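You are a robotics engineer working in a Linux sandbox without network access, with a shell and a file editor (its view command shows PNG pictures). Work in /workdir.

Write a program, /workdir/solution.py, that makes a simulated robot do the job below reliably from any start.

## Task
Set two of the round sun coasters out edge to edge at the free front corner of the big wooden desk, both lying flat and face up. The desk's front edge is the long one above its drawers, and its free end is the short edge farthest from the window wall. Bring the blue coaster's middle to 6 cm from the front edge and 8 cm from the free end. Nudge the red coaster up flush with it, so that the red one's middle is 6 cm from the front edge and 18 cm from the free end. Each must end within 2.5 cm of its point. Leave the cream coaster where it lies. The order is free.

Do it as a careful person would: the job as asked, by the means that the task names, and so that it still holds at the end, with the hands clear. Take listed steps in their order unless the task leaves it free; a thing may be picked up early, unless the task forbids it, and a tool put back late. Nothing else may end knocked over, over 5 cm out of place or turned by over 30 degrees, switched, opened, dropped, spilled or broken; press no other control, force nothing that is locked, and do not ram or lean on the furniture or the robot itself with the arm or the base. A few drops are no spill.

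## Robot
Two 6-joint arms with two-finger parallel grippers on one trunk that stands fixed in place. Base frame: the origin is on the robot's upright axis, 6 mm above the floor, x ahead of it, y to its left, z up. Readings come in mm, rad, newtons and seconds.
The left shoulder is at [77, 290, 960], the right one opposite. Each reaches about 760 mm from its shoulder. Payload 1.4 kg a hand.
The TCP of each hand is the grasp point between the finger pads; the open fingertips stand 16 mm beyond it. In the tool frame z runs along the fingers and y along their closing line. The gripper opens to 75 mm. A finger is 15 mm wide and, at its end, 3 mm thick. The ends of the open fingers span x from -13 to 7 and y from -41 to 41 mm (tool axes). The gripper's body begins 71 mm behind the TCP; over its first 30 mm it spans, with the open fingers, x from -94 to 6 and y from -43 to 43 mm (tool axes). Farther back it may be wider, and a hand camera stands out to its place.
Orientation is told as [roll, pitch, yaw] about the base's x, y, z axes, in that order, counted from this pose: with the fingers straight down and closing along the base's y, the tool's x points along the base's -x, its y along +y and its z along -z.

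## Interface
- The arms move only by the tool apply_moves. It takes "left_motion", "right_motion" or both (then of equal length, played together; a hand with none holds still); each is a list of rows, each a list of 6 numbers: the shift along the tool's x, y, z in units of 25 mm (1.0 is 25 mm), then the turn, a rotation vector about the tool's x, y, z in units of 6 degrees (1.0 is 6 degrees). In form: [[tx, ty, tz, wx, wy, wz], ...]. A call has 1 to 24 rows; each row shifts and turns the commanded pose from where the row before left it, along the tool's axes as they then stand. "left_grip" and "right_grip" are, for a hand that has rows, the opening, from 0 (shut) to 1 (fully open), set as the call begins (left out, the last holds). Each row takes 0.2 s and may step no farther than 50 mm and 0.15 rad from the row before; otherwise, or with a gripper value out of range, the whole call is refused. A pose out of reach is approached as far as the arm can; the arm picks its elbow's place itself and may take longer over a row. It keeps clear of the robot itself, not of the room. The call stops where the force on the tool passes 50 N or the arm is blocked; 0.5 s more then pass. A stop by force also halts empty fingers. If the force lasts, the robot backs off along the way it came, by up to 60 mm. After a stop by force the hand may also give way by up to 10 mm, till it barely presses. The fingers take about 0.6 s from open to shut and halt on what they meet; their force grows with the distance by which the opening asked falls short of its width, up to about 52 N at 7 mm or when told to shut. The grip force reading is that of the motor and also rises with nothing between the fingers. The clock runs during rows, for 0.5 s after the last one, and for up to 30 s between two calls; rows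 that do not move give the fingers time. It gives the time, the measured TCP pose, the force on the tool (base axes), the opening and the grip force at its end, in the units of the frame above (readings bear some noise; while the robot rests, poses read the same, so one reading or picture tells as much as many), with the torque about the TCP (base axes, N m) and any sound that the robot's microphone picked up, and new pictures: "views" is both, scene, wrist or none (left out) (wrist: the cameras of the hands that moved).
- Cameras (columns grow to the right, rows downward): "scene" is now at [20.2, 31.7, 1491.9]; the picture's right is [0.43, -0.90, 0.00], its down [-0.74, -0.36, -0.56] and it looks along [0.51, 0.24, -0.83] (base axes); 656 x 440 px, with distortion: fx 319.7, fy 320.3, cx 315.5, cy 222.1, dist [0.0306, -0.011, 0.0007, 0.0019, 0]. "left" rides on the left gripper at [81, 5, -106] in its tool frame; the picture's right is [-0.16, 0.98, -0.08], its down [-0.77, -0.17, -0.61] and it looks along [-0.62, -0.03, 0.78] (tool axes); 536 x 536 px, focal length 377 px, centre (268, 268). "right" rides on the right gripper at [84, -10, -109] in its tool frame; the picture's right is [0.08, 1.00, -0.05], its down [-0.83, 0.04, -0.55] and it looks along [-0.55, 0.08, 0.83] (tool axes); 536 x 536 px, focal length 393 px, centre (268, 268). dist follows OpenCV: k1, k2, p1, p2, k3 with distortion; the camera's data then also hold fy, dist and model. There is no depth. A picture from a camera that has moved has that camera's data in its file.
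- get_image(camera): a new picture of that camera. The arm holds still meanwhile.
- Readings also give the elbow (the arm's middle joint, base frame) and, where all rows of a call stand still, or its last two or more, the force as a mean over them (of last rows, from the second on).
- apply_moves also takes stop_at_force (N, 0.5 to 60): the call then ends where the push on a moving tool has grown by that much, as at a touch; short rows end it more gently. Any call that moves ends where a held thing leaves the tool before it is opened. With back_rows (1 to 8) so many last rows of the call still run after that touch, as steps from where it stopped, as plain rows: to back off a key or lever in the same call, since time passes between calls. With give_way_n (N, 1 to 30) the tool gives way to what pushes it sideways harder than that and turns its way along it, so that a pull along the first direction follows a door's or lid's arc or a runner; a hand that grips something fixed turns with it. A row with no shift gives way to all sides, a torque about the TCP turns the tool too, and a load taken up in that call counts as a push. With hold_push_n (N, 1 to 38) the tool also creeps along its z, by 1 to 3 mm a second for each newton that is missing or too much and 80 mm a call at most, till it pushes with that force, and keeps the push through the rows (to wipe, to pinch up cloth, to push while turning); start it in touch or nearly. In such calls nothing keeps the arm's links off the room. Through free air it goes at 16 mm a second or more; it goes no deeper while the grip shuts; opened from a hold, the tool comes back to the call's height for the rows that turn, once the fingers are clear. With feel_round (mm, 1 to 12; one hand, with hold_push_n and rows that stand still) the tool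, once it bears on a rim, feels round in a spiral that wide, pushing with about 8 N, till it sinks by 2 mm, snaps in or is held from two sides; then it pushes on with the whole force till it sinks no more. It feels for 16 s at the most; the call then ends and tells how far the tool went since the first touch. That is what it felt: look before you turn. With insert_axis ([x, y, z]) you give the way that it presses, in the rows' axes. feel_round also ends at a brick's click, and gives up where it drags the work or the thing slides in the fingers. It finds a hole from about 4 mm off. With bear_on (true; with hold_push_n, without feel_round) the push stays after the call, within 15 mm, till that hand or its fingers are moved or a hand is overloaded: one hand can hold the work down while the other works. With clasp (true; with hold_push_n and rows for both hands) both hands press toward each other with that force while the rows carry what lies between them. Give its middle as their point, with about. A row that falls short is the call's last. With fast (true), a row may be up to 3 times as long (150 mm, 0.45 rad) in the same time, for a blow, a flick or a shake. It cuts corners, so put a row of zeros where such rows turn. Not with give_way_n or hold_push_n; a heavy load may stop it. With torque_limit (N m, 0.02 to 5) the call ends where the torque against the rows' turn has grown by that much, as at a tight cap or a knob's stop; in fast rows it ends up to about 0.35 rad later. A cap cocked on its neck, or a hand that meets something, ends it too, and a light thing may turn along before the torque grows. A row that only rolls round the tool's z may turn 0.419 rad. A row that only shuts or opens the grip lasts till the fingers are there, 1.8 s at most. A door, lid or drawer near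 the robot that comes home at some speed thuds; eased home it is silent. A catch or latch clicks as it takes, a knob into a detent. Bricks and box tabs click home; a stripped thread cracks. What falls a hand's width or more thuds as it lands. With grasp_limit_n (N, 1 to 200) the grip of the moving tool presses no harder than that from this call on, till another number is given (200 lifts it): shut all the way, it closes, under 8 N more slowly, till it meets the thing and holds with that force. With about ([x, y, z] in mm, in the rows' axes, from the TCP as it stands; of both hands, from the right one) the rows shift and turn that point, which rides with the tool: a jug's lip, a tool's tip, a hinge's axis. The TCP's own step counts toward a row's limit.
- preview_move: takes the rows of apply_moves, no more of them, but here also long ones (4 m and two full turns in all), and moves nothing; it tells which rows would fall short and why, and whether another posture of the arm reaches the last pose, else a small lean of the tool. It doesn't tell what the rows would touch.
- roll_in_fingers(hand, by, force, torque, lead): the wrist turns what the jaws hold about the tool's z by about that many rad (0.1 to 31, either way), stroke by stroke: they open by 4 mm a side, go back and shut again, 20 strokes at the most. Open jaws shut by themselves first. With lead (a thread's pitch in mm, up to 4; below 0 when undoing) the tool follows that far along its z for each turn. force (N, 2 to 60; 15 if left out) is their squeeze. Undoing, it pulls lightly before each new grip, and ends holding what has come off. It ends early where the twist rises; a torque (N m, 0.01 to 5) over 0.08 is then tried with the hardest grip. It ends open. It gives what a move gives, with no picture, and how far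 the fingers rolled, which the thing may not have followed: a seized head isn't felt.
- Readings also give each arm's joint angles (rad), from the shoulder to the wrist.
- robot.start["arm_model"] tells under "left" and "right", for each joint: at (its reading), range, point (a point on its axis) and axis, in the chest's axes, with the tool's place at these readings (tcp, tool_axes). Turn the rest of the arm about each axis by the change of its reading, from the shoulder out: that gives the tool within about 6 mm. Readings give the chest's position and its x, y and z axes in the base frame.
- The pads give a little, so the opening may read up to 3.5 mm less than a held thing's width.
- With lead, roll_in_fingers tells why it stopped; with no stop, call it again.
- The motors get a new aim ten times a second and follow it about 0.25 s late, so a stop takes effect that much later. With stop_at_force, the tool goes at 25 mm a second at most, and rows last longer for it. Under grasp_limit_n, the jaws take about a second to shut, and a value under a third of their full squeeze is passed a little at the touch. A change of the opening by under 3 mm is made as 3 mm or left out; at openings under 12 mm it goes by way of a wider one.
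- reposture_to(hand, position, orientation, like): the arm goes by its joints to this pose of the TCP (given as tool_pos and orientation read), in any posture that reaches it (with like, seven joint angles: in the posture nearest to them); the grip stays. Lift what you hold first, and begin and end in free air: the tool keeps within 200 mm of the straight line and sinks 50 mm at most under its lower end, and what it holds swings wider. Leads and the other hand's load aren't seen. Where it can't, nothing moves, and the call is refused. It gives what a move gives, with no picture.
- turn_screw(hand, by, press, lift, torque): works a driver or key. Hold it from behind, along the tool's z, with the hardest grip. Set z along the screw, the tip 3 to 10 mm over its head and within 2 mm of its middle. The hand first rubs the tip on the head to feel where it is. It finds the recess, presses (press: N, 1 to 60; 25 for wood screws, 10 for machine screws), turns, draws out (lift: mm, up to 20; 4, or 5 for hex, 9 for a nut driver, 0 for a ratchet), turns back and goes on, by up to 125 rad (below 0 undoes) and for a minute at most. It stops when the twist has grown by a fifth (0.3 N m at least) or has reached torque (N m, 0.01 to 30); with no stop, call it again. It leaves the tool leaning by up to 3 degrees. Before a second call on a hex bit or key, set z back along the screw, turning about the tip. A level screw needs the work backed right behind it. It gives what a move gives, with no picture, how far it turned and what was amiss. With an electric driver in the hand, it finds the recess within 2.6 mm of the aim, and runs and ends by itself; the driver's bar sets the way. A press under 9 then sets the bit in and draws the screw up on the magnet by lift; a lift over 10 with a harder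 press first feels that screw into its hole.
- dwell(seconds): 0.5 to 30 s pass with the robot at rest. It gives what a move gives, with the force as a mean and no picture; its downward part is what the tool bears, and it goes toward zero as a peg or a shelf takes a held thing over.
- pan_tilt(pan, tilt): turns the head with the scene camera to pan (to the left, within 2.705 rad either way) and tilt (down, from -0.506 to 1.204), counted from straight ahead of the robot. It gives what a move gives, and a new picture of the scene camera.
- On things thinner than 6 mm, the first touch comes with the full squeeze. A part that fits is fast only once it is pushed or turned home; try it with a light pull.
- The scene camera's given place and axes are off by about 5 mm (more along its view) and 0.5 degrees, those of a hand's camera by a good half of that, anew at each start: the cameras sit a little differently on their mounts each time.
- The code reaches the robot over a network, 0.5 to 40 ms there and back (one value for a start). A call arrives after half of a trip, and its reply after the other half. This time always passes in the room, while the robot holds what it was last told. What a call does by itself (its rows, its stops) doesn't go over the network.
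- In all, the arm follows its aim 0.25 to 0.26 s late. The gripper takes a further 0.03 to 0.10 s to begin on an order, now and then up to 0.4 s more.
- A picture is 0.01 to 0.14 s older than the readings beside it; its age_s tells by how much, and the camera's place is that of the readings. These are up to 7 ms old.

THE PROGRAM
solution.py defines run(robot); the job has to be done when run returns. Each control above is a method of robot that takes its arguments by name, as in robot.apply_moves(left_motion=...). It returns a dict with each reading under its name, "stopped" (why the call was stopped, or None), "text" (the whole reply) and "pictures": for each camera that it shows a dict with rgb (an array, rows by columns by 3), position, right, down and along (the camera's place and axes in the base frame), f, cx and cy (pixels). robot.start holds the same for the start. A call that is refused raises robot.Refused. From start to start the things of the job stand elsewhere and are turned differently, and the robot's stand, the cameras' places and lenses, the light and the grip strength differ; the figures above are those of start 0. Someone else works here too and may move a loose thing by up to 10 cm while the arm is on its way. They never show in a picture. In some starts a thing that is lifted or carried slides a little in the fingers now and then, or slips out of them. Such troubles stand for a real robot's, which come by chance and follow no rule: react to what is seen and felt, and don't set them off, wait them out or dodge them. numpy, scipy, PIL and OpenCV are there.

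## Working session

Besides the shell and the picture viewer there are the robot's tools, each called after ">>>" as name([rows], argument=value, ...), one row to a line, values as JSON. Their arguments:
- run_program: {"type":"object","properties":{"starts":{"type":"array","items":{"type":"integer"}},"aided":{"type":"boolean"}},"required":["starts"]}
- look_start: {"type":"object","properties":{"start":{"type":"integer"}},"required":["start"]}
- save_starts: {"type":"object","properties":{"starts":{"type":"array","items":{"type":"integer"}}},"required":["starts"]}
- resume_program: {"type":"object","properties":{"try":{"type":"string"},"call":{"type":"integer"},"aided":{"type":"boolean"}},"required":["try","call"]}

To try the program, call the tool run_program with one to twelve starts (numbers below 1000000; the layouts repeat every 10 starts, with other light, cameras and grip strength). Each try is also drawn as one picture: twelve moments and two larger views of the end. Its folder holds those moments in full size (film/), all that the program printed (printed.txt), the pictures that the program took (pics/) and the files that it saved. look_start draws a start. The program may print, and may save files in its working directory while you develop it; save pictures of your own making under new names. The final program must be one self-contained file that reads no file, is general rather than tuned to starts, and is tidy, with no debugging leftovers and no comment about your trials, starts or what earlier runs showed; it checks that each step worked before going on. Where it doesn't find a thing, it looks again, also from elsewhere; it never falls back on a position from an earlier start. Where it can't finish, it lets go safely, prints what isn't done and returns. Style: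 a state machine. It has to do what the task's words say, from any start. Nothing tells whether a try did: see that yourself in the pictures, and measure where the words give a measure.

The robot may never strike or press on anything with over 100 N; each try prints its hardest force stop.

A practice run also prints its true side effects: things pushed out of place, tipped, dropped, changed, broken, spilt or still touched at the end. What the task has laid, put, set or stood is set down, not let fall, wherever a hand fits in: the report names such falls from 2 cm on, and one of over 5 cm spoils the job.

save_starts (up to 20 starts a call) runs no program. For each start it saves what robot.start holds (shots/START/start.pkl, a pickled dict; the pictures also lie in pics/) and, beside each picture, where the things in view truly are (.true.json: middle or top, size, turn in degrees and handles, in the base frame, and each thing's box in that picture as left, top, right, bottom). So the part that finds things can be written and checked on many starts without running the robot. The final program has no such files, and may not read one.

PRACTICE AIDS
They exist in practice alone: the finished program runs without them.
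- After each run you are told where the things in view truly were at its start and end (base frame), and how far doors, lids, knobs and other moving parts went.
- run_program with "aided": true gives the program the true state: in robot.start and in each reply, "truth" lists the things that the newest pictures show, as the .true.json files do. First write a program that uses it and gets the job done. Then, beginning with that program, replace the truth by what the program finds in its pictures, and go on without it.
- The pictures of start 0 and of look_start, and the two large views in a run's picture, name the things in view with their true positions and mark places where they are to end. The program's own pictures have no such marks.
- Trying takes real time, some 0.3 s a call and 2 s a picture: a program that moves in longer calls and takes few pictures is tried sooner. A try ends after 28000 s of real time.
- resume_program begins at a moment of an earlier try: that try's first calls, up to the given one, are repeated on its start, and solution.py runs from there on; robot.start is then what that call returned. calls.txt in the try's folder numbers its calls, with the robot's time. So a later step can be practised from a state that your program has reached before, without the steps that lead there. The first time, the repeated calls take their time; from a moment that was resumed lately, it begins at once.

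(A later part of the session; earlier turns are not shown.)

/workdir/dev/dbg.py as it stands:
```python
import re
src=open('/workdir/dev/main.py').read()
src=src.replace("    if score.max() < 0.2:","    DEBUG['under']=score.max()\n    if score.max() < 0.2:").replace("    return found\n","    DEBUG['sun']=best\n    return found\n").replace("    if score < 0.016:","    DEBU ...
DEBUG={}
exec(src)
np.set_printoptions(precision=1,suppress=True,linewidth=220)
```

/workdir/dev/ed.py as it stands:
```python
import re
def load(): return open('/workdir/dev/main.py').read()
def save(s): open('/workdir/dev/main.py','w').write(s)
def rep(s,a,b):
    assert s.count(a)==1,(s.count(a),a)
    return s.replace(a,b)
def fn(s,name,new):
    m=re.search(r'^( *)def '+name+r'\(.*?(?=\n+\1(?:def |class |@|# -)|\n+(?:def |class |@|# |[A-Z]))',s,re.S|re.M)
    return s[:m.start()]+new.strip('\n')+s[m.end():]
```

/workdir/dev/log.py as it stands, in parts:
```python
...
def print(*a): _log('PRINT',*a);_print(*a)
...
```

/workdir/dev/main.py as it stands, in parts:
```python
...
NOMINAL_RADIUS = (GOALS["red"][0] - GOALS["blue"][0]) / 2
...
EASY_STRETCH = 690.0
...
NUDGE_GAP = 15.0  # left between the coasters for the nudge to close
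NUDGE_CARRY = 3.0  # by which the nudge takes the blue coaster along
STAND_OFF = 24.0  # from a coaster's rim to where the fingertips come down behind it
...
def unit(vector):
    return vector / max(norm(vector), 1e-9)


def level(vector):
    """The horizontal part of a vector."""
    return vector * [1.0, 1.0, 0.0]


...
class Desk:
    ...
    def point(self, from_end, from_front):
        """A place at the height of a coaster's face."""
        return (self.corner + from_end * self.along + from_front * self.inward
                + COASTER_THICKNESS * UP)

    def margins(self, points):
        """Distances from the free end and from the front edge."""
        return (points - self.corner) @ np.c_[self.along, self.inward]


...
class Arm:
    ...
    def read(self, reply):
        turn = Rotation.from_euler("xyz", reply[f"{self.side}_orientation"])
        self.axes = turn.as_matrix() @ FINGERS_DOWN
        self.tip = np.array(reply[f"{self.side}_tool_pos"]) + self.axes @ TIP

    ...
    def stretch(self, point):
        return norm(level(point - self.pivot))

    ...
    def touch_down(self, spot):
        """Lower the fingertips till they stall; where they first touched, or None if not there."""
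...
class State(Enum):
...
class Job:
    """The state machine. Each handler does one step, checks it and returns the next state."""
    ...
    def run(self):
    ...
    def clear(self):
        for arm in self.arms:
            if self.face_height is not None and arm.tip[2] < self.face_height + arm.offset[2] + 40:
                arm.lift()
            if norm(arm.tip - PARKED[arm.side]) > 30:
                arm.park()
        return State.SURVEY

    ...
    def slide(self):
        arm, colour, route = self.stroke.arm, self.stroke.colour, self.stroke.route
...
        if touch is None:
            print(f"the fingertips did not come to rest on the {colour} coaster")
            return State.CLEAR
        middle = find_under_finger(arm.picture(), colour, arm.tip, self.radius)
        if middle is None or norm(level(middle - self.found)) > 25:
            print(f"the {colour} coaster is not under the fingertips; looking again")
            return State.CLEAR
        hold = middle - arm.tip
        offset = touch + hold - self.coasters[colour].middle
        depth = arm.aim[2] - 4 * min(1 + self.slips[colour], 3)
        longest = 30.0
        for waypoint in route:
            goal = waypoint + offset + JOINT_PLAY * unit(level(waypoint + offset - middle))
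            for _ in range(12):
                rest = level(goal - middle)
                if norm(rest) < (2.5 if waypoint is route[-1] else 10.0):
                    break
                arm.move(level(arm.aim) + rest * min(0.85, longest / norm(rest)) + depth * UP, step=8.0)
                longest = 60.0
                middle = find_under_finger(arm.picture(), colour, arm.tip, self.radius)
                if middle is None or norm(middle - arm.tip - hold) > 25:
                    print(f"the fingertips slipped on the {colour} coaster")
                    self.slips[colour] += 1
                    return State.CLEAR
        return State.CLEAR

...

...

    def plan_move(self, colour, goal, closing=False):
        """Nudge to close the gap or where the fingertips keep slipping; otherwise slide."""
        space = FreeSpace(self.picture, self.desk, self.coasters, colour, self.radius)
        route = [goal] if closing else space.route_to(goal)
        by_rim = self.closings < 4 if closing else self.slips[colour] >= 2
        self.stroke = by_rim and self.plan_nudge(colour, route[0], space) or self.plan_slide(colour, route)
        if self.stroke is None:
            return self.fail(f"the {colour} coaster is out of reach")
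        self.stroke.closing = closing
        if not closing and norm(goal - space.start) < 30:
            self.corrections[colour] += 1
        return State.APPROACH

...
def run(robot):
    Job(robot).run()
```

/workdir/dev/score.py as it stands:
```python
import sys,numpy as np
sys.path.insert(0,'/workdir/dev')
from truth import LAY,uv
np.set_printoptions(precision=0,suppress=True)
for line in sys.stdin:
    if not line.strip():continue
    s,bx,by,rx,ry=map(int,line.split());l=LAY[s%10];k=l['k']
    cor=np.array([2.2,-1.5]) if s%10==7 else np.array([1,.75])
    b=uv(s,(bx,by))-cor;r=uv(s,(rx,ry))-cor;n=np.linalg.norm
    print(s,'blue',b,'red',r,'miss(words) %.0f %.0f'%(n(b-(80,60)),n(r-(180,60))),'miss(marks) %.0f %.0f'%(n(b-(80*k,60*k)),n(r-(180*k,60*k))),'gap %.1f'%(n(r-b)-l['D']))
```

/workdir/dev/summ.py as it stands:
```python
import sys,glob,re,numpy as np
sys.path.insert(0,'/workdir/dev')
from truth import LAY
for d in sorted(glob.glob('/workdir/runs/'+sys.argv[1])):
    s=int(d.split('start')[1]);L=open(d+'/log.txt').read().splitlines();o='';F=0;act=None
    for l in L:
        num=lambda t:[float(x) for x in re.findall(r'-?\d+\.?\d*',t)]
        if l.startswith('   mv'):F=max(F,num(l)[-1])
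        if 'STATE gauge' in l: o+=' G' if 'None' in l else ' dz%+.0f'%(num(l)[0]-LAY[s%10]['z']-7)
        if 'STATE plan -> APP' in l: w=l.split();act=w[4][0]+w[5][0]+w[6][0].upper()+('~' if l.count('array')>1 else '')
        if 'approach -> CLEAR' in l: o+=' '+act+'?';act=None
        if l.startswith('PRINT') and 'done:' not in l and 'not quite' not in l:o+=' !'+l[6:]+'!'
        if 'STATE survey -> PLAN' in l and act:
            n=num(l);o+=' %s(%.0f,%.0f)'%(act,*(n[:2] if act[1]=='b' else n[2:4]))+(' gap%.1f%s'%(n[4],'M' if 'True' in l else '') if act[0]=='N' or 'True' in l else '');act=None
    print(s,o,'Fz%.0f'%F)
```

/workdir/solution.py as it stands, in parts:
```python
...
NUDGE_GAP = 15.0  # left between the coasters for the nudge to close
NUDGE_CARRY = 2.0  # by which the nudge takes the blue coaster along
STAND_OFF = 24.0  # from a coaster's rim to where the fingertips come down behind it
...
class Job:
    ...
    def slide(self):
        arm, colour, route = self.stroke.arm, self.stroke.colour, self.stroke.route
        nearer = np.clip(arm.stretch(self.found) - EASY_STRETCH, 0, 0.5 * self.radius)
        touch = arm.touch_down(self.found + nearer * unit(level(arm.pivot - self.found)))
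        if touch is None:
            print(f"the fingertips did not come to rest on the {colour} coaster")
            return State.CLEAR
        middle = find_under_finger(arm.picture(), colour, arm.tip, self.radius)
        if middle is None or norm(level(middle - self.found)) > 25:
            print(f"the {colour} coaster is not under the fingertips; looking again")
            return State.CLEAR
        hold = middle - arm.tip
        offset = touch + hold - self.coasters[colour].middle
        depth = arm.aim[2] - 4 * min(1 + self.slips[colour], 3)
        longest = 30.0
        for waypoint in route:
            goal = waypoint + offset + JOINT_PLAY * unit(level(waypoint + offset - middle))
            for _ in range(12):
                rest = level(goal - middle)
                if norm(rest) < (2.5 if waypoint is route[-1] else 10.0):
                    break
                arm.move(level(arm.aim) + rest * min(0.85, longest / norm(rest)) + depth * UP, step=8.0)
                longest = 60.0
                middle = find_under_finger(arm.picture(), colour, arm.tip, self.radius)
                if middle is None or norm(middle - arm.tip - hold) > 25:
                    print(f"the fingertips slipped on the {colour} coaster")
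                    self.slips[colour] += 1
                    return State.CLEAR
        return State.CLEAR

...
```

View /workdir/runs/009_start43/film.png

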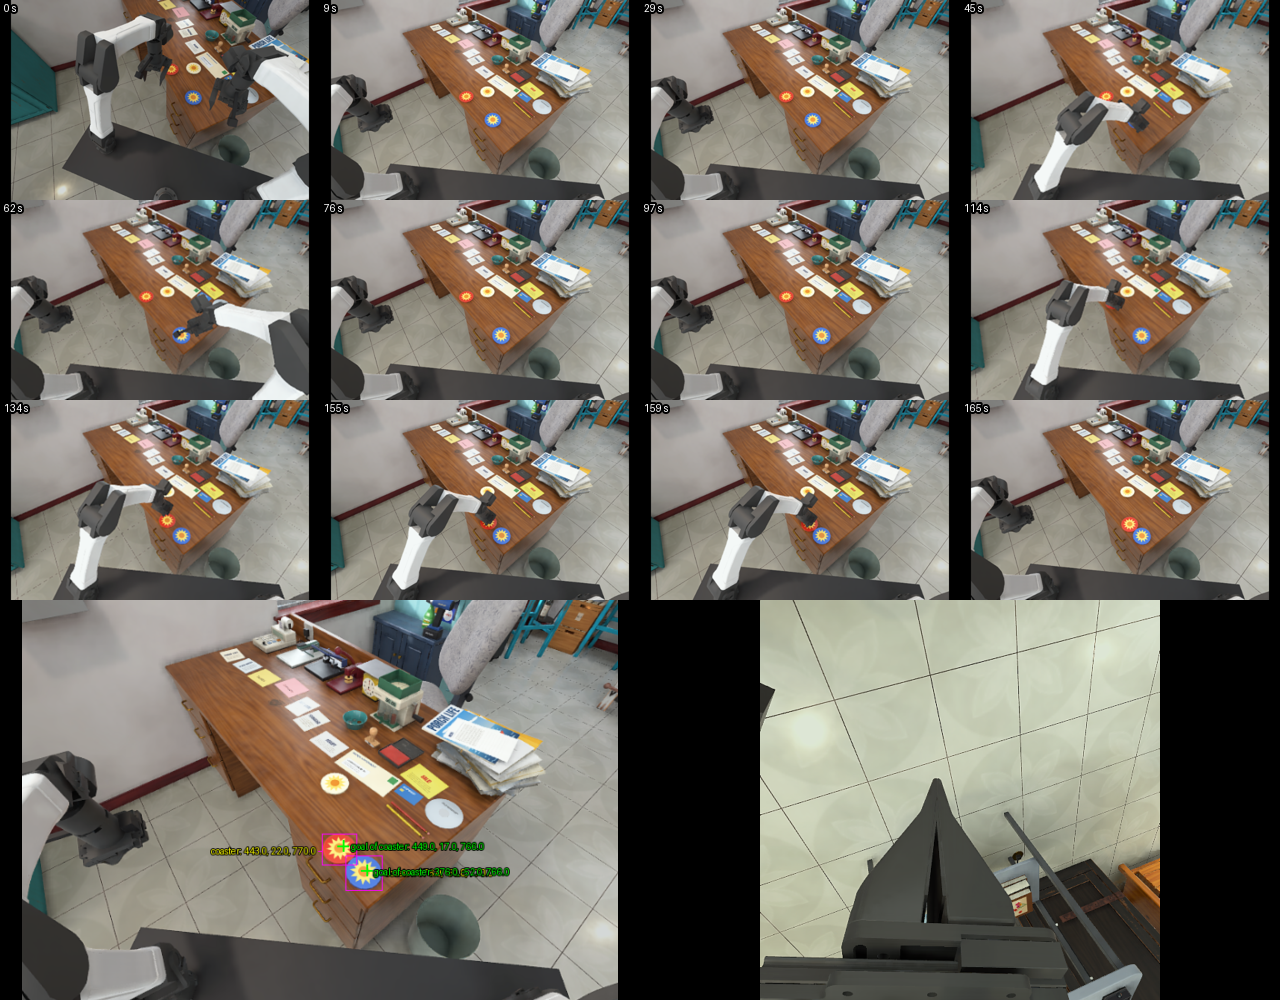

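```bash
cd /workdir/dev && python truth.py | tail -10; cat > e5.py <<'E'
from ed import *
s=load()
s=rep(s,'NUDGE_CARRY = 2.0 ','NUDGE_CARRY = 3.0 ')
s=rep(s,'''        nearer = np.clip(arm.stretch(self.found) - EASY_STRETCH, 0, 0.5 * self.radius)
        touch = arm.touch_down(self.found + nearer * unit(level(arm.pivot - self.found)))
''','''        touch = arm.touch_down(self.found + self.off_centre(arm, self.coasters[colour].middle))
''')
s=rep(s,'''    def plan_move(self''','''    def off_centre(self, arm, middle):
        """From a coaster's middle to where it is pressed: in easy reach and well over the desk."""
        nearer = max(arm.stretch(middle) - EASY_STRETCH, 0.0) * unit(level(arm.pivot - middle))
        shift = self.desk.point(*np.maximum(self.desk.margins(middle + nearer), 40.0)) - middle
        return min(norm(shift), 0.5 * self.radius) * unit(shift)

    def plan_move(self''')
save(s)
E
python e5.py
cat > stage.py <<'E'


# ---- development staging
import os
def _stage(robot,job,moves):
    """drive the job's own strokes to put coasters at awkward places"""
    H={State.CLEAR:job.clear,State.SURVEY:job.survey,State.GAUGE:job.gauge,State.APPROACH:job.approach,State.SLIDE:job.slide}
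    st=State.CLEAR;n=0
    while True:
        if st is State.PLAN:
            while moves and norm(job.desk.margins(job.coasters[moves[0][0]].middle)-moves[0][1])<16: moves=moves[1:]
            n+=1
            if not moves or n>8: break
            st=job.plan_move(moves[0][0],job.desk.point(*moves[0][1]))
        else: st=H[st]()
    job.trips=0;job.corrections.clear();print('staged')
_PANS={}
def _run(robot):
    s=_WHICH[round(robot.start['pictures']['left']['f'],2)]
    sc=_SCEN[s];print('scenario',s,sc)
    job=Job(robot)
    if 'moves' in sc: _stage(robot,job,sc['moves'])
    if sc.get('fresh'): job.desk=None;job.face_height=None;job.gaugings={};job.radius=NOMINAL_RADIUS
    job.slips.update(sc.get('slips',{}));job.closings=sc.get('closings',0)
    stale=list(sc.get('stale',[]))
    if stale:
        f=job.approach
        def approach():
            d=stale.pop(0) if stale else None
            if d is not None:
                c=job.coasters[job.stroke.colour];c.middle=c.middle+d[0]*job.desk.along+d[1]*job.desk.inward;print('stale',d)
            return f()
        job.approach=approach
    job.run()
E
cat > mk.py <<'E'
import pickle,sys
sc=eval(sys.stdin.read())
W={round(pickle.load(open(f'/workdir/shots/{s}/start.pkl','rb'))['pictures']['left']['f'],2):s for s in sc}
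assert len(W)==len(sc)
r=lambda n:open('/workdir/dev/'+n).read()
open('/workdir/solution.py','w').write(r('main.py')+r('log.py')+r('stage.py')+f'_WHICH={W}\n_SCEN={sc}\n')
E
python mk.py <<'E'
{0:dict(moves=[('blue',(230,150)),('red',(90,70))],fresh=1),
 1:dict(slips={'blue':2,'red':2}),
 2:dict(stale=[(70,60),None,(-20,10),None,(0,-90),None,(12,0),None]),
 3:dict(closings=4),
 4:dict(moves=[('blue',(170,18)),('red',(480,25))],fresh=1),
 7:dict(moves=[('blue',(200,180)),('red',(550,90))],fresh=1),
 9:dict(slips={'blue':2,'red':2}),
 6:dict(moves=[('blue',(240,160)),('red',(200,60))],fresh=1),
}
E
```

```text
0 1.032 [ 298. -103.] [224. 104.] [390.  65.] None
1 0.956 [ 242. -106.] [160.  81.] [340.  69.] [391.8 200.4]
2 1.034 [248. -21.] [234.  96.] [409.  88.] [391.9 200.3]
3 1.0 [274. -62.] [193.  86.] [444.  59.] [391.6 200.6]
4 1.031 [243. -54.] [178. 131.] [404.  76.] [391.3 200.6]
5 1.034 [234. -78.] [250.  84.] [386.  38.] [391.7 200.1]
6 1.031 [275. -71.] [221.  77.] [399.  52.] [391.8 199.8]
7 1.038 [ 516. -270.] [194.  83.] [452.  55.] None
8 0.981 [268. -56.] [202. 101.] [346.  75.] [391.7 199.9]
9 1.043 [ 451. -227.] [205. 130.] [420.  72.] [392.3 198.7]
```

>>> run_program(starts=[0,1,2,3,4,6,7,9])

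```text
start 0: the program ran to its end; ended at 246 s after 244 calls; force stops 0; side effects: none; picture: runs/010_start0/film.png
truly, at the start (base frame, mm): coaster middle [530.0, -18.0, 782.0], turned -34.0 degrees; desk top top [1195.0, 211.0, 779.0], turned -135.0 degrees; coaster middle [619.0, 127.0, 782.0], turned 118.0 degrees; blunt pencil middle [559.0, -206.0, 783.0], turned -119.0 degrees; blunt pencil middle [620.0, -246.0, 783.0], turned -148.0 degrees; old backup disc middle [646.0, -339.0, 780.0], turned -135.0 degrees; expired member card middle [715.0, -237.0, 779.0], turned -134.0 degrees; top right desk drawer middle [573.0, -54.0, 609.0], slid to 0.0 (shut 0.0, open 307.0)
truly, at the end (base frame, mm): coaster middle [398.0, -92.0, 782.0], turned -34.0 degrees; desk top top [1195.0, 211.0, 779.0], turned -135.0 degrees; coaster middle [468.0, -20.0, 782.0], turned 89.0 degrees
truly, parts that move: top right desk drawer slides from 0 (shut) to 307 (open) mm: 0 at the start, 0 to 0 on the way, 0 at the end; middle right desk drawer slides from 0 (shut) to 307 (open) mm: 0 at the start, 0 to 0 on the way, 0 at the end
scenario 0 {'moves': [('blue', (230, 150)), ('red', (90, 70))], 'fresh': 1}
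staged
done: the blue coaster lies 59 mm from the front edge and 77 mm from the free end
done: the red coaster lies 58 mm from the front edge and 174 mm from the free end
done: they lie edge to edge

start 1: the program ran to its end; ended at 293 s after 297 calls; force stops 0; side effects: none; picture: runs/010_start1/film.png
truly, at the start (base frame, mm): coaster middle [414.0, -57.0, 736.0], turned -144.0 degrees; desk top top [1084.0, 153.0, 733.0], turned -137.0 degrees; coaster middle [538.0, 74.0, 736.0], turned -146.0 degrees; blunt pencil middle [509.0, -177.0, 736.0], turned -102.0 degrees; blunt pencil middle [539.0, -254.0, 736.0], turned -126.0 degrees; old backup disc middle [556.0, -337.0, 734.0], turned -137.0 degrees; expired member card middle [624.0, -235.0, 733.0], turned -132.0 degrees; coaster middle [647.0, 8.0, 736.0], turned -137.0 degrees; top right desk drawer middle [498.0, -71.0, 575.0], slid to 0.0 (shut 0.0, open 284.0); junk postcard middle [690.0, -292.0, 733.0], turned -140.0 degrees; letter middle [707.0, -99.0, 734.0], turned -135.0 degrees
truly, at the end (base frame, mm): coaster middle [341.0, -97.0, 736.0], turned -150.0 degrees; desk top top [1084.0, 153.0, 733.0], turned -137.0 degrees; coaster middle [405.0, -30.0, 736.0], turned -155.0 degrees
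truly, parts that move: top right desk drawer slides from 0 (shut) to 284 (open) mm: 0 at the start, 0 to 0 on the way, 0 at the end; middle right desk drawer slides from 0 (shut) to 284 (open) mm: 0 at the start, 0 to 0 on the way, 0 at the end
scenario 1 {'slips': {'blue': 2, 'red': 2}}
done: the blue coaster lies 58 mm from the front edge and 79 mm from the free end
done: the red coaster lies 53 mm from the front edge and 171 mm from the free end
done: they lie edge to edge

start 2: the program ran to its end; ended at 186 s after 179 calls; force stops 0; side effects: none; picture: runs/010_start2/film.png
truly, at the start (base frame, mm): coaster middle [473.0, 93.0, 799.0], turned 56.0 degrees; desk top top [1121.0, 360.0, 795.0], turned -131.0 degrees; coaster middle [581.0, 232.0, 799.0], turned -29.0 degrees; blunt pencil middle [561.0, -37.0, 799.0], turned -130.0 degrees; blunt pencil middle [585.0, -121.0, 799.0], turned -137.0 degrees; coaster middle [669.0, 151.0, 799.0], turned -131.0 degrees; old backup disc middle [614.0, -231.0, 796.0], turned -131.0 degrees; top right desk drawer middle [519.0, 48.0, 625.0], slid to 0.0 (shut 0.0, open 307.0); expired member card middle [675.0, -113.0, 796.0], turned -126.0 degrees
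truly, at the end (base frame, mm): coaster middle [357.0, 3.0, 799.0], turned 35.0 degrees; desk top top [1121.0, 360.0, 795.0], turned -131.0 degrees; coaster middle [414.0, 82.0, 799.0], turned -54.0 degrees
truly, parts that move: top right desk drawer slides from 0 (shut) to 307 (open) mm: 0 at the start, 0 to 0 on the way, 0 at the end; middle right desk drawer slides from 0 (shut) to 307 (open) mm: 0 at the start, 0 to 0 on the way, 0 at the end
scenario 2 {'stale': [(70, 60), None, (-20, 10), None, (0, -90), None, (12, 0), None]}
stale (70, 60)
the blue coaster is not quite where the head saw it; looking again
stale (-20, 10)
the blue coaster is not quite where the head saw it; looking again
stale (0, -90)
the blue coaster is not quite where the head saw it; looking again
stale (12, 0)
done: the blue coaster lies 65 mm from the front edge and 81 mm from the free end
done: the red coaster lies 57 mm from the front edge and 178 mm from the free end
done: they lie edge to edge

start 3: the program ran to its end; ended at 149 s after 148 calls; force stops 0; side effects: none; picture: runs/010_start3/film.png
truly, at the start (base frame, mm): coaster middle [474.0, 6.0, 770.0], turned 40.0 degrees; desk top top [1155.0, 209.0, 766.0], turned -137.0 degrees; coaster middle [640.0, 196.0, 770.0], turned 126.0 degrees; blunt pencil middle [565.0, -169.0, 770.0], turned -138.0 degrees; blunt pencil middle [580.0, -185.0, 770.0], turned -137.0 degrees; top right desk drawer middle [543.0, -25.0, 601.0], slid to 0.0 (shut 0.0, open 297.0); old backup disc middle [604.0, -304.0, 767.0], turned -137.0 degrees; expired member card middle [675.0, -197.0, 767.0], turned -132.0 degrees; coaster middle [698.0, 57.0, 770.0], turned -137.0 degrees
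truly, at the end (base frame, mm): coaster middle [374.0, -49.0, 770.0], turned 40.0 degrees; desk top top [1155.0, 209.0, 766.0], turned -137.0 degrees; coaster middle [448.0, 17.0, 770.0], turned 98.0 degrees
truly, parts that move: top right desk drawer slides from 0 (shut) to 297 (open) mm: 0 at the start, 0 to 0 on the way, 0 at the end; middle right desk drawer slides from 0 (shut) to 297 (open) mm: 0 at the start, 0 to 0 on the way, 0 at the end
scenario 3 {'closings': 4}
done: the blue coaster lies 56 mm from the front edge and 75 mm from the free end
done: the red coaster lies 58 mm from the front edge and 173 mm from the free end
done: they lie edge to edge

start 4: the program ran to its end; ended at 214 s after 216 calls; force stops 0; side effects: none; picture: runs/010_start4/film.png
truly, at the start (base frame, mm): coaster middle [458.0, -1.0, 779.0], turned -44.0 degrees; desk top top [1109.0, 338.0, 775.0], turned -130.0 degrees; coaster middle [561.0, 207.0, 779.0], turned 67.0 degrees; blunt pencil middle [572.0, -139.0, 779.0], turned -130.0 degrees; blunt pencil middle [577.0, -73.0, 779.0], turned -134.0 degrees; old backup disc middle [611.0, -258.0, 776.0], turned -130.0 degrees; expired member card middle [670.0, -139.0, 776.0], turned -125.0 degrees; top right desk drawer middle [513.0, 19.0, 605.0], slid to 0.0 (shut 0.0, open 306.0); coaster middle [661.0, 123.0, 779.0], turned -130.0 degrees
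truly, at the end (base frame, mm): coaster middle [346.0, -27.0, 779.0], turned -45.0 degrees; desk top top [1109.0, 338.0, 775.0], turned -130.0 degrees; coaster middle [408.0, 48.0, 779.0], turned 42.0 degrees
truly, parts that move: top right desk drawer slides from 0 (shut) to 306 (open) mm: 0 at the start, 0 to 0 on the way, 0 at the end; middle right desk drawer slides from 0 (shut) to 306 (open) mm: 0 at the start, 0 to 0 on the way, 0 at the end
scenario 4 {'moves': [('blue', (170, 18)), ('red', (480, 25))], 'fresh': 1}
staged
done: the blue coaster lies 60 mm from the front edge and 84 mm from the free end
done: the red coaster lies 60 mm from the front edge and 181 mm from the free end
done: they lie edge to edge

start 6: the program ran to its end; ended at 173 s after 173 calls; force stops 0; side effects: none; picture: runs/010_start6/film.png
truly, at the start (base frame, mm): coaster middle [483.0, 37.0, 783.0], turned 143.0 degrees; desk top top [1162.0, 268.0, 780.0], turned -133.0 degrees; coaster middle [587.0, 183.0, 783.0], turned 116.0 degrees; blunt pencil middle [555.0, -160.0, 784.0], turned -156.0 degrees; blunt pencil middle [601.0, -209.0, 784.0], turned -143.0 degrees; old backup disc middle [629.0, -297.0, 780.0], turned -133.0 degrees; expired member card middle [680.0, -201.0, 780.0], turned -127.0 degrees; top right desk drawer middle [548.0, -15.0, 610.0], slid to 0.0 (shut 0.0, open 306.0)
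truly, at the end (base frame, mm): coaster middle [373.0, -53.0, 783.0], turned 144.0 degrees; desk top top [1162.0, 268.0, 780.0], turned -133.0 degrees; coaster middle [443.0, 21.0, 783.0], turned 96.0 degrees
truly, parts that move: top right desk drawer slides from 0 (shut) to 306 (open) mm: 0 at the start, 0 to 0 on the way, 0 at the end; middle right desk drawer slides from 0 (shut) to 306 (open) mm: 0 at the start, 0 to 0 on the way, 0 at the end
scenario 6 {'moves': [('blue', (240, 160)), ('red', (200, 60))], 'fresh': 1}
staged
done: the blue coaster lies 57 mm from the front edge and 80 mm from the free end
done: the red coaster lies 57 mm from the front edge and 180 mm from the free end
done: they lie edge to edge

start 7: the program ran to its end; ended at 182 s after 173 calls; force stops 0; side effects: none; picture: runs/010_start7/film.png
truly, at the start (base frame, mm): coaster middle [609.0, -81.0, 796.0], turned -104.0 degrees; desk top top [979.0, 567.0, 792.0], turned -93.0 degrees; coaster middle [596.0, 178.0, 796.0], turned -162.0 degrees
truly, at the end (base frame, mm): coaster middle [571.0, -193.0, 796.0], turned -112.0 degrees; desk top top [979.0, 567.0, 792.0], turned -93.0 degrees; coaster middle [581.0, -93.0, 796.0], turned 174.0 degrees
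truly, parts that move: top right desk drawer slides from 0 (shut) to 308 (open) mm: 0 at the start, 0 to 0 on the way, 0 at the end; middle right desk drawer slides from 0 (shut) to 308 (open) mm: 0 at the start, 0 to 0 on the way, 0 at the end
scenario 7 {'moves': [('blue', (200, 180)), ('red', (550, 90))], 'fresh': 1}
the fingertips slipped on the blue coaster
staged
done: the blue coaster lies 56 mm from the front edge and 77 mm from the free end
done: the red coaster lies 61 mm from the front edge and 180 mm from the free end
done: they lie edge to edge

start 9: the program ran to its end; ended at 397 s after 401 calls; force stops 0; side effects: none; picture: runs/010_start9/film.png
truly, at the start (base frame, mm): coaster middle [601.0, -36.0, 789.0], turned -16.0 degrees; desk top top [954.0, 592.0, 785.0], turned -96.0 degrees; coaster middle [565.0, 183.0, 789.0], turned 79.0 degrees; coaster middle [699.0, 159.0, 789.0], turned -96.0 degrees
truly, at the end (base frame, mm): coaster middle [513.0, -153.0, 789.0], turned -20.0 degrees; desk top top [954.0, 592.0, 785.0], turned -96.0 degrees; coaster middle [532.0, -53.0, 789.0], turned 72.0 degrees
truly, parts that move: top right desk drawer slides from 0 (shut) to 310 (open) mm: 0 at the start, 0 to 0 on the way, 0 at the end; middle right desk drawer slides from 0 (shut) to 310 (open) mm: 0 at the start, 0 to 0 on the way, 0 at the end
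scenario 9 {'slips': {'blue': 2, 'red': 2}}
done: the blue coaster lies 55 mm from the front edge and 77 mm from the free end
done: the red coaster lies 63 mm from the front edge and 178 mm from the free end
done: they lie edge to edge
```

```bash
cd /workdir/dev && python score.py <<'E'
0 398 -92 468 -20
1 341 -97 405 -30
2 357 3 414 82
3 374 -49 448 17
4 346 -27 408 48
6 373 -53 443 21
7 571 -193 581 -93
9 513 -153 532 -53
E
python summ.py '010*'; grep -n -B22 -A6 'slipped' ../runs/010_start7/log.txt | cut -c1-170
```

```text
0 blue [78. 63.] red [178.  61.] miss(words) 4 2 miss(marks) 5 8 gap -2.6
1 blue [78. 60.] red [170.  54.] miss(words) 2 11 miss(marks) 3 4 gap -2.3
2 blue [89. 66.] red [186.  58.] miss(words) 11 6 miss(marks) 7 4 gap -3.6
3 blue [81. 57.] red [180.  59.] miss(words) 3 1 miss(marks) 3 1 gap -0.8
4 blue [85. 61.] red [183.  60.] miss(words) 5 3 miss(marks) 3 3 gap -2.7
6 blue [80. 58.] red [181.  58.] miss(words) 2 2 miss(marks) 5 6 gap -1.1
7 blue [78. 52.] red [178.  57.] miss(words) 8 4 miss(marks) 11 10 gap -1.5
9 blue [79. 53.] red [180.  62.] miss(words) 7 2 miss(marks) 11 7 gap -2.2
0  !scenario 0 {'moves': [('blue', (230, 150)), ('red', (90, 70))], 'fresh': 1}! G dz+16 !staged! G dz+18 SrR~(196,60) SbR~(88,57) SbR(84,59) NrL(174,58) gap-0.6M Fz8
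1  !scenario 1 {'slips': {'blue': 2, 'red': 2}}! G dz+7 NbL(111,62) gap133.0 NbL(85,58) gap158.4 NrL(287,61) gap109.6 NrL(240,57) gap62.3 NrL(197,55) gap18.9 NrL(171,52) gap-0.7M Fz12
2  !scenario 2 {'stale': [(70, 60), None, (-20, 10), None, (0, -90), None, (12, 0), None]}! G dz+15 !stale (70, 60)! SbL? SbL(91,62) !stale (-20, 10)! SbL(106,51) SbL? !stale (0, -90)! SbL? SbL(84,65) !stale (12, 0)! SrL(197,58) NrL(178,57) gap-2.3M Fz8
3  !scenario 3 {'closings': 4}! G dz+8 SbR(86,58) SbR(88,58) SbR(82,58) SrL(205,56) SrL(172,58) gap0.6M Fz6
4  !scenario 4 {'moves': [('blue', (170, 18)), ('red', (480, 25))], 'fresh': 1}! G dz+8 !staged! G dz+11 SbL~(86,60) SbR(87,60) SrL~(206,62) NrL(181,60) gap-0.2M Fz11
6  !scenario 6 {'moves': [('blue', (240, 160)), ('red', (200, 60))], 'fresh': 1}! G dz+11 !staged! G dz+10 SbR~(83,56) NrL(180,57) gap-0.3M Fz8
7  !scenario 7 {'moves': [('blue', (200, 180)), ('red', (550, 90))], 'fresh': 1}! G dz-14 !the fingertips slipped on the blue coaster! !staged! G dz-13 SbR(78,56) SrL(192,62) NrL(180,61) gap1.2M Fz7
9  !scenario 9 {'slips': {'blue': 2, 'red': 2}}! G dz-8 NbL(161,106) gap154.7 NbL(119,78) gap194.8 NbL(81,55) gap232.5 NrL(373,67) gap189.9 NrL(331,64) gap147.9 NrL(291,65) gap107.5 NrL(250,64) gap66.9 NrL(210,62) gap26.3 NrL(178,64) gap-1.2M Fz8
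28-STATE survey -> PLAN blue [193.   88.3] red [457.5  59. ] gap 163.0 met False
29-   mv r tip [ 530.1 -102.   906.4] lag [-1.6 -5.  -1.6] F [-7.9 -1.8 -0.7]
30-  see find_coaster {'middle': array([602.5, -82. , 777.3]), 'radius': 51.24250000000001}
31-   mv r tip [ 568.1 -107.5  853.9] lag [-2.9 -2.3  1. ] F [-8.4 -1.6  0.8]
32-  see find_coaster {'middle': array([609.3, -83.1, 776. ]), 'radius': 52.47}
33-STATE approach -> SLIDE offset [-13.5  -0.   -6. ]
34-   mv r tip [604.9 -87.  803.2] lag [-1.9 -4.4  2.1] F [-6.2 -2.6  1.1]
35-   mv r tip [607.6 -83.7 799.4] lag [-0.2 -3.3  3.2] F [-8.5 -3.4  1.3]
36-   mv r tip [608.4 -82.3 795.4] lag [ 1.  -2.5  4.3] F [-4.9 -2.6  1.5]
37-   mv r tip [610.5 -81.5 793.1] lag [ 3.8 -1.5  7. ] F [-5.2 -2.4  2.4]
38-   mv r tip [610.3 -81.2 790. ] lag [ 5.5 -0.6  8.9] F [ 1.4 -0.3  2.6]
39-   mv r tip [612.  -80.6 789.3] lag [ 8.9  0.7 13.2] F [-3.2 -1.9  2.6]
40-   mv r tip [613.4 -80.5 789.2] lag [12.9  1.7 18.1] F [6.  1.2 1.8]
41-  see find_under_finger [-7.1  5.1  0. ]
42-   mv r tip [640.6 -74.5 788.6] lag [10.1  7.3 21.4] F [-5.1 -1.2  4.4]
43-  see find_under_finger [-7.1  5.1  0. ]
44-   mv r tip [693.5 -77.6 787.9] lag [ 8.1  8.3 20.7] F [-12.1  -2.7   4.9]
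45-  see find_under_finger [-20.1   7.1   0. ]
46-   mv r tip [714.  -82.1 788. ] lag [ 7.6  6.9 20.8] F [-4.9 -0.8  3.1]
47-  see find_under_finger [-28.1   9.1   0. ]
48-   mv r tip [724.9 -83.3 788. ] lag [ 8.1  6.7 20.8] F [-9.3 -1.7  2.4]
49-  see find_under_finger [-34.1   9.1   0. ]
50:PRINT the fingertips slipped on the blue coaster
51-STATE slide -> CLEAR 
52-   mv r tip [725.7 -82.6 789.8] lag [0.7 0.7 1.8] F [-1.1  0.  -0.9]
53-   mv r tip [723.3 -82.8 833.2] lag [ -1.6   0.5 -14.8] F [ 7.2  2.7 -3.2]
54-   mv r tip [ 221.7 -499.2  982.5] lag [ 1.7  0.8 -2.5] F [-0.5  4.4 -5. ]
55-STATE clear -> SURVEY 
56-  see find_coaster {'middle': array([705.9, -77.6, 785.1]), 'radius': 51.3625}
```

View /workdir/runs/010_start7/film.png

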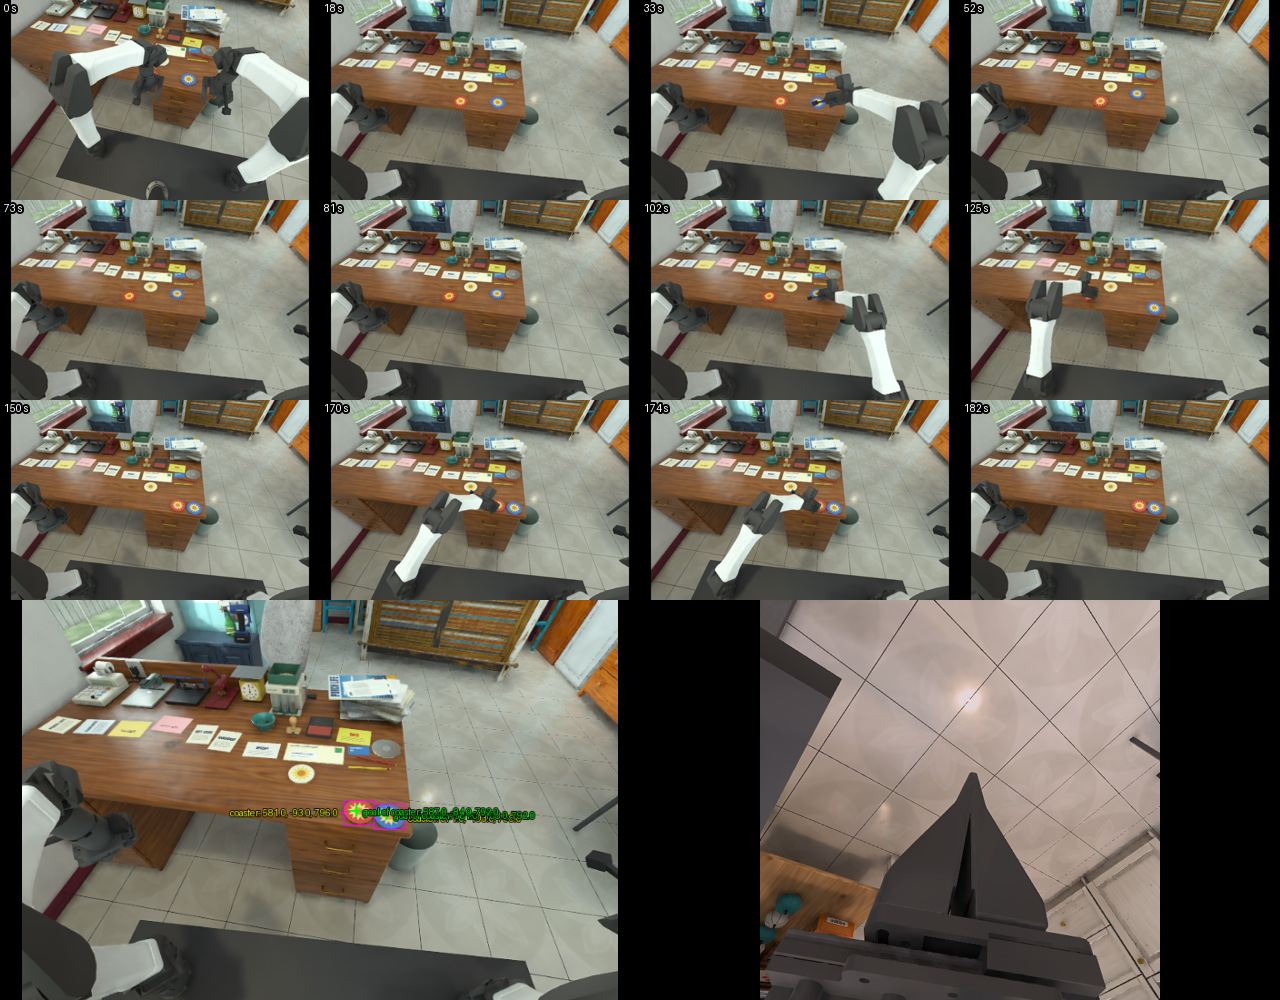

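```bash
cd /workdir && cat dev/main.py dev/log.py > solution.py && cat dev/t2.py dev/t3.py; diff dev/dbg.py dev/v3.py | head -40
```

```text
import pickle,glob,sys,os,json,time
from truth import LAY,uv
from dbg import *
def first_scene(d):
    if os.path.exists(d+'/park.pkl'): return pickle.load(open(d+'/park.pkl','rb'))[0]
    return pickle.load(open(d+'/seen.pkl','rb'))[0][1][0]
E={}
for d in sorted(sum([glob.glob('../runs/'+g) for g in sys.argv[1:]],[])):
    s=int(d.split('start')[1]);l=LAY[s%10];p=first_scene(d)
    cs=[find_coaster(p,c,np.array([550,0,l['z']+7.]),400) for c in('blue','red')]
    t=time.time();k=find_desk(p,cs);t=time.time()-t
    cor=np.array([2.2,-1.5]) if s%10==7 else np.array([1.5,-.8]) if s%10==9 else np.array([1,.75])
    a,st=DEBUG['end'];pk=signal.find_peaks(st,height=0.002)[0];i=st.argmax()
    e=[k.margins(c.middle)-uv(s,l[n])+cor for c,n in zip(cs,('blue','red'))]
    print(s,*e,'yaw %.1f'%np.degrees(k.along[:2]@l['ev']),'dD %.1f'%(2*cs[0].radius-l['D']),'front %.0f'%(DEBUG['front']*1e3),'end %.0f noise %.1f'%(st[i]*1e3,st[i+25:].max()*1e3),'%.1fs'%t)
import pickle,glob,sys
from dbg import *
for d in sorted(sum([glob.glob('../runs/'+g) for g in sys.argv[1:]],[])):
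    P=pickle.load(open(d+'/seen.pkl','rb'));o=d[-8:]+' '
    for n,a,r in P:
        if a[0]['rgb'].shape[0]!=a[0]['rgb'].shape[1]:continue
        if n=='find_coaster':
            c=find_coaster(*a);o+=f" | {a[1][0]}{c.radius if c else 0:.0f}/{DEBUG['sun']:.1f}"
        else:
            m=find_under_finger(*a);o+=' None' if m is None else ' (%.0f,%.0f)'%tuple((m-a[2])[:2]);o+='%.2f'%DEBUG['under']
    print(o)
1,6c1,804
< import re
< src=open('/workdir/dev/main.py').read()
< src=src.replace("    if score.max() < 0.2:","    DEBUG['under']=score.max()\n    if score.max() < 0.2:").replace("    return found\n","    DEBUG['sun']=best\n    return found\n").replace("    if score < 0.016:","    DEBUG['front']=score\n    if score < 0.016:").replace("    peaks, _ = sig","    DEBUG['end']=(view.a,step)\n    peaks, _ = sig")
< DEBUG={}
< exec(src)
< np.set_printoptions(precision=1,suppress=True,linewidth=220)
---
> """Set the blue and the red sun coaster edge to edge at the desk's free front corner.
> 
> The coasters are wider than the grippers open, so they never leave the desk: shut fingertips
> slide each one along, and the red one is nudged by its rim until it meets the blue one.
> The head camera measures the coasters against the desk's edges after every stroke, and the hand
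> cameras guide the fingertips. Lengths are in mm, places in the robot's base frame.
> """
> 
> from collections import Counter
> from dataclasses import dataclass
> from enum import Enum, auto
> 
> import cv2
> import numpy as np
> from numpy.linalg import norm
> from scipy import ndimage, signal
> from scipy.spatial.transform import Rotation
> 
> # The job: each coaster's distance from the free end and from the front edge.
> GOALS = {"blue": (80.0, 60.0), "red": (180.0, 60.0)}
> ALLOWED_MISS = 25.0
> 
> # Nominal sizes; the coasters' radius and the desk's height are measured.
> NOMINAL_RADIUS = (GOALS["red"][0] - GOALS["blue"][0]) / 2
> COASTER_THICKNESS = 7.0
> DESK_TOP_THICKNESS = 38.0
> SEARCH_MIDDLE = np.array([500.0, 0.0, 760.0])  # the middle of the arms' reach, at table height
> SEARCH_REACH = 450.0
> 
> # The robot.
> UP = np.array([0.0, 0.0, 1.0])
> FINGERS_DOWN = np.diag([-1.0, 1.0, -1.0])
```

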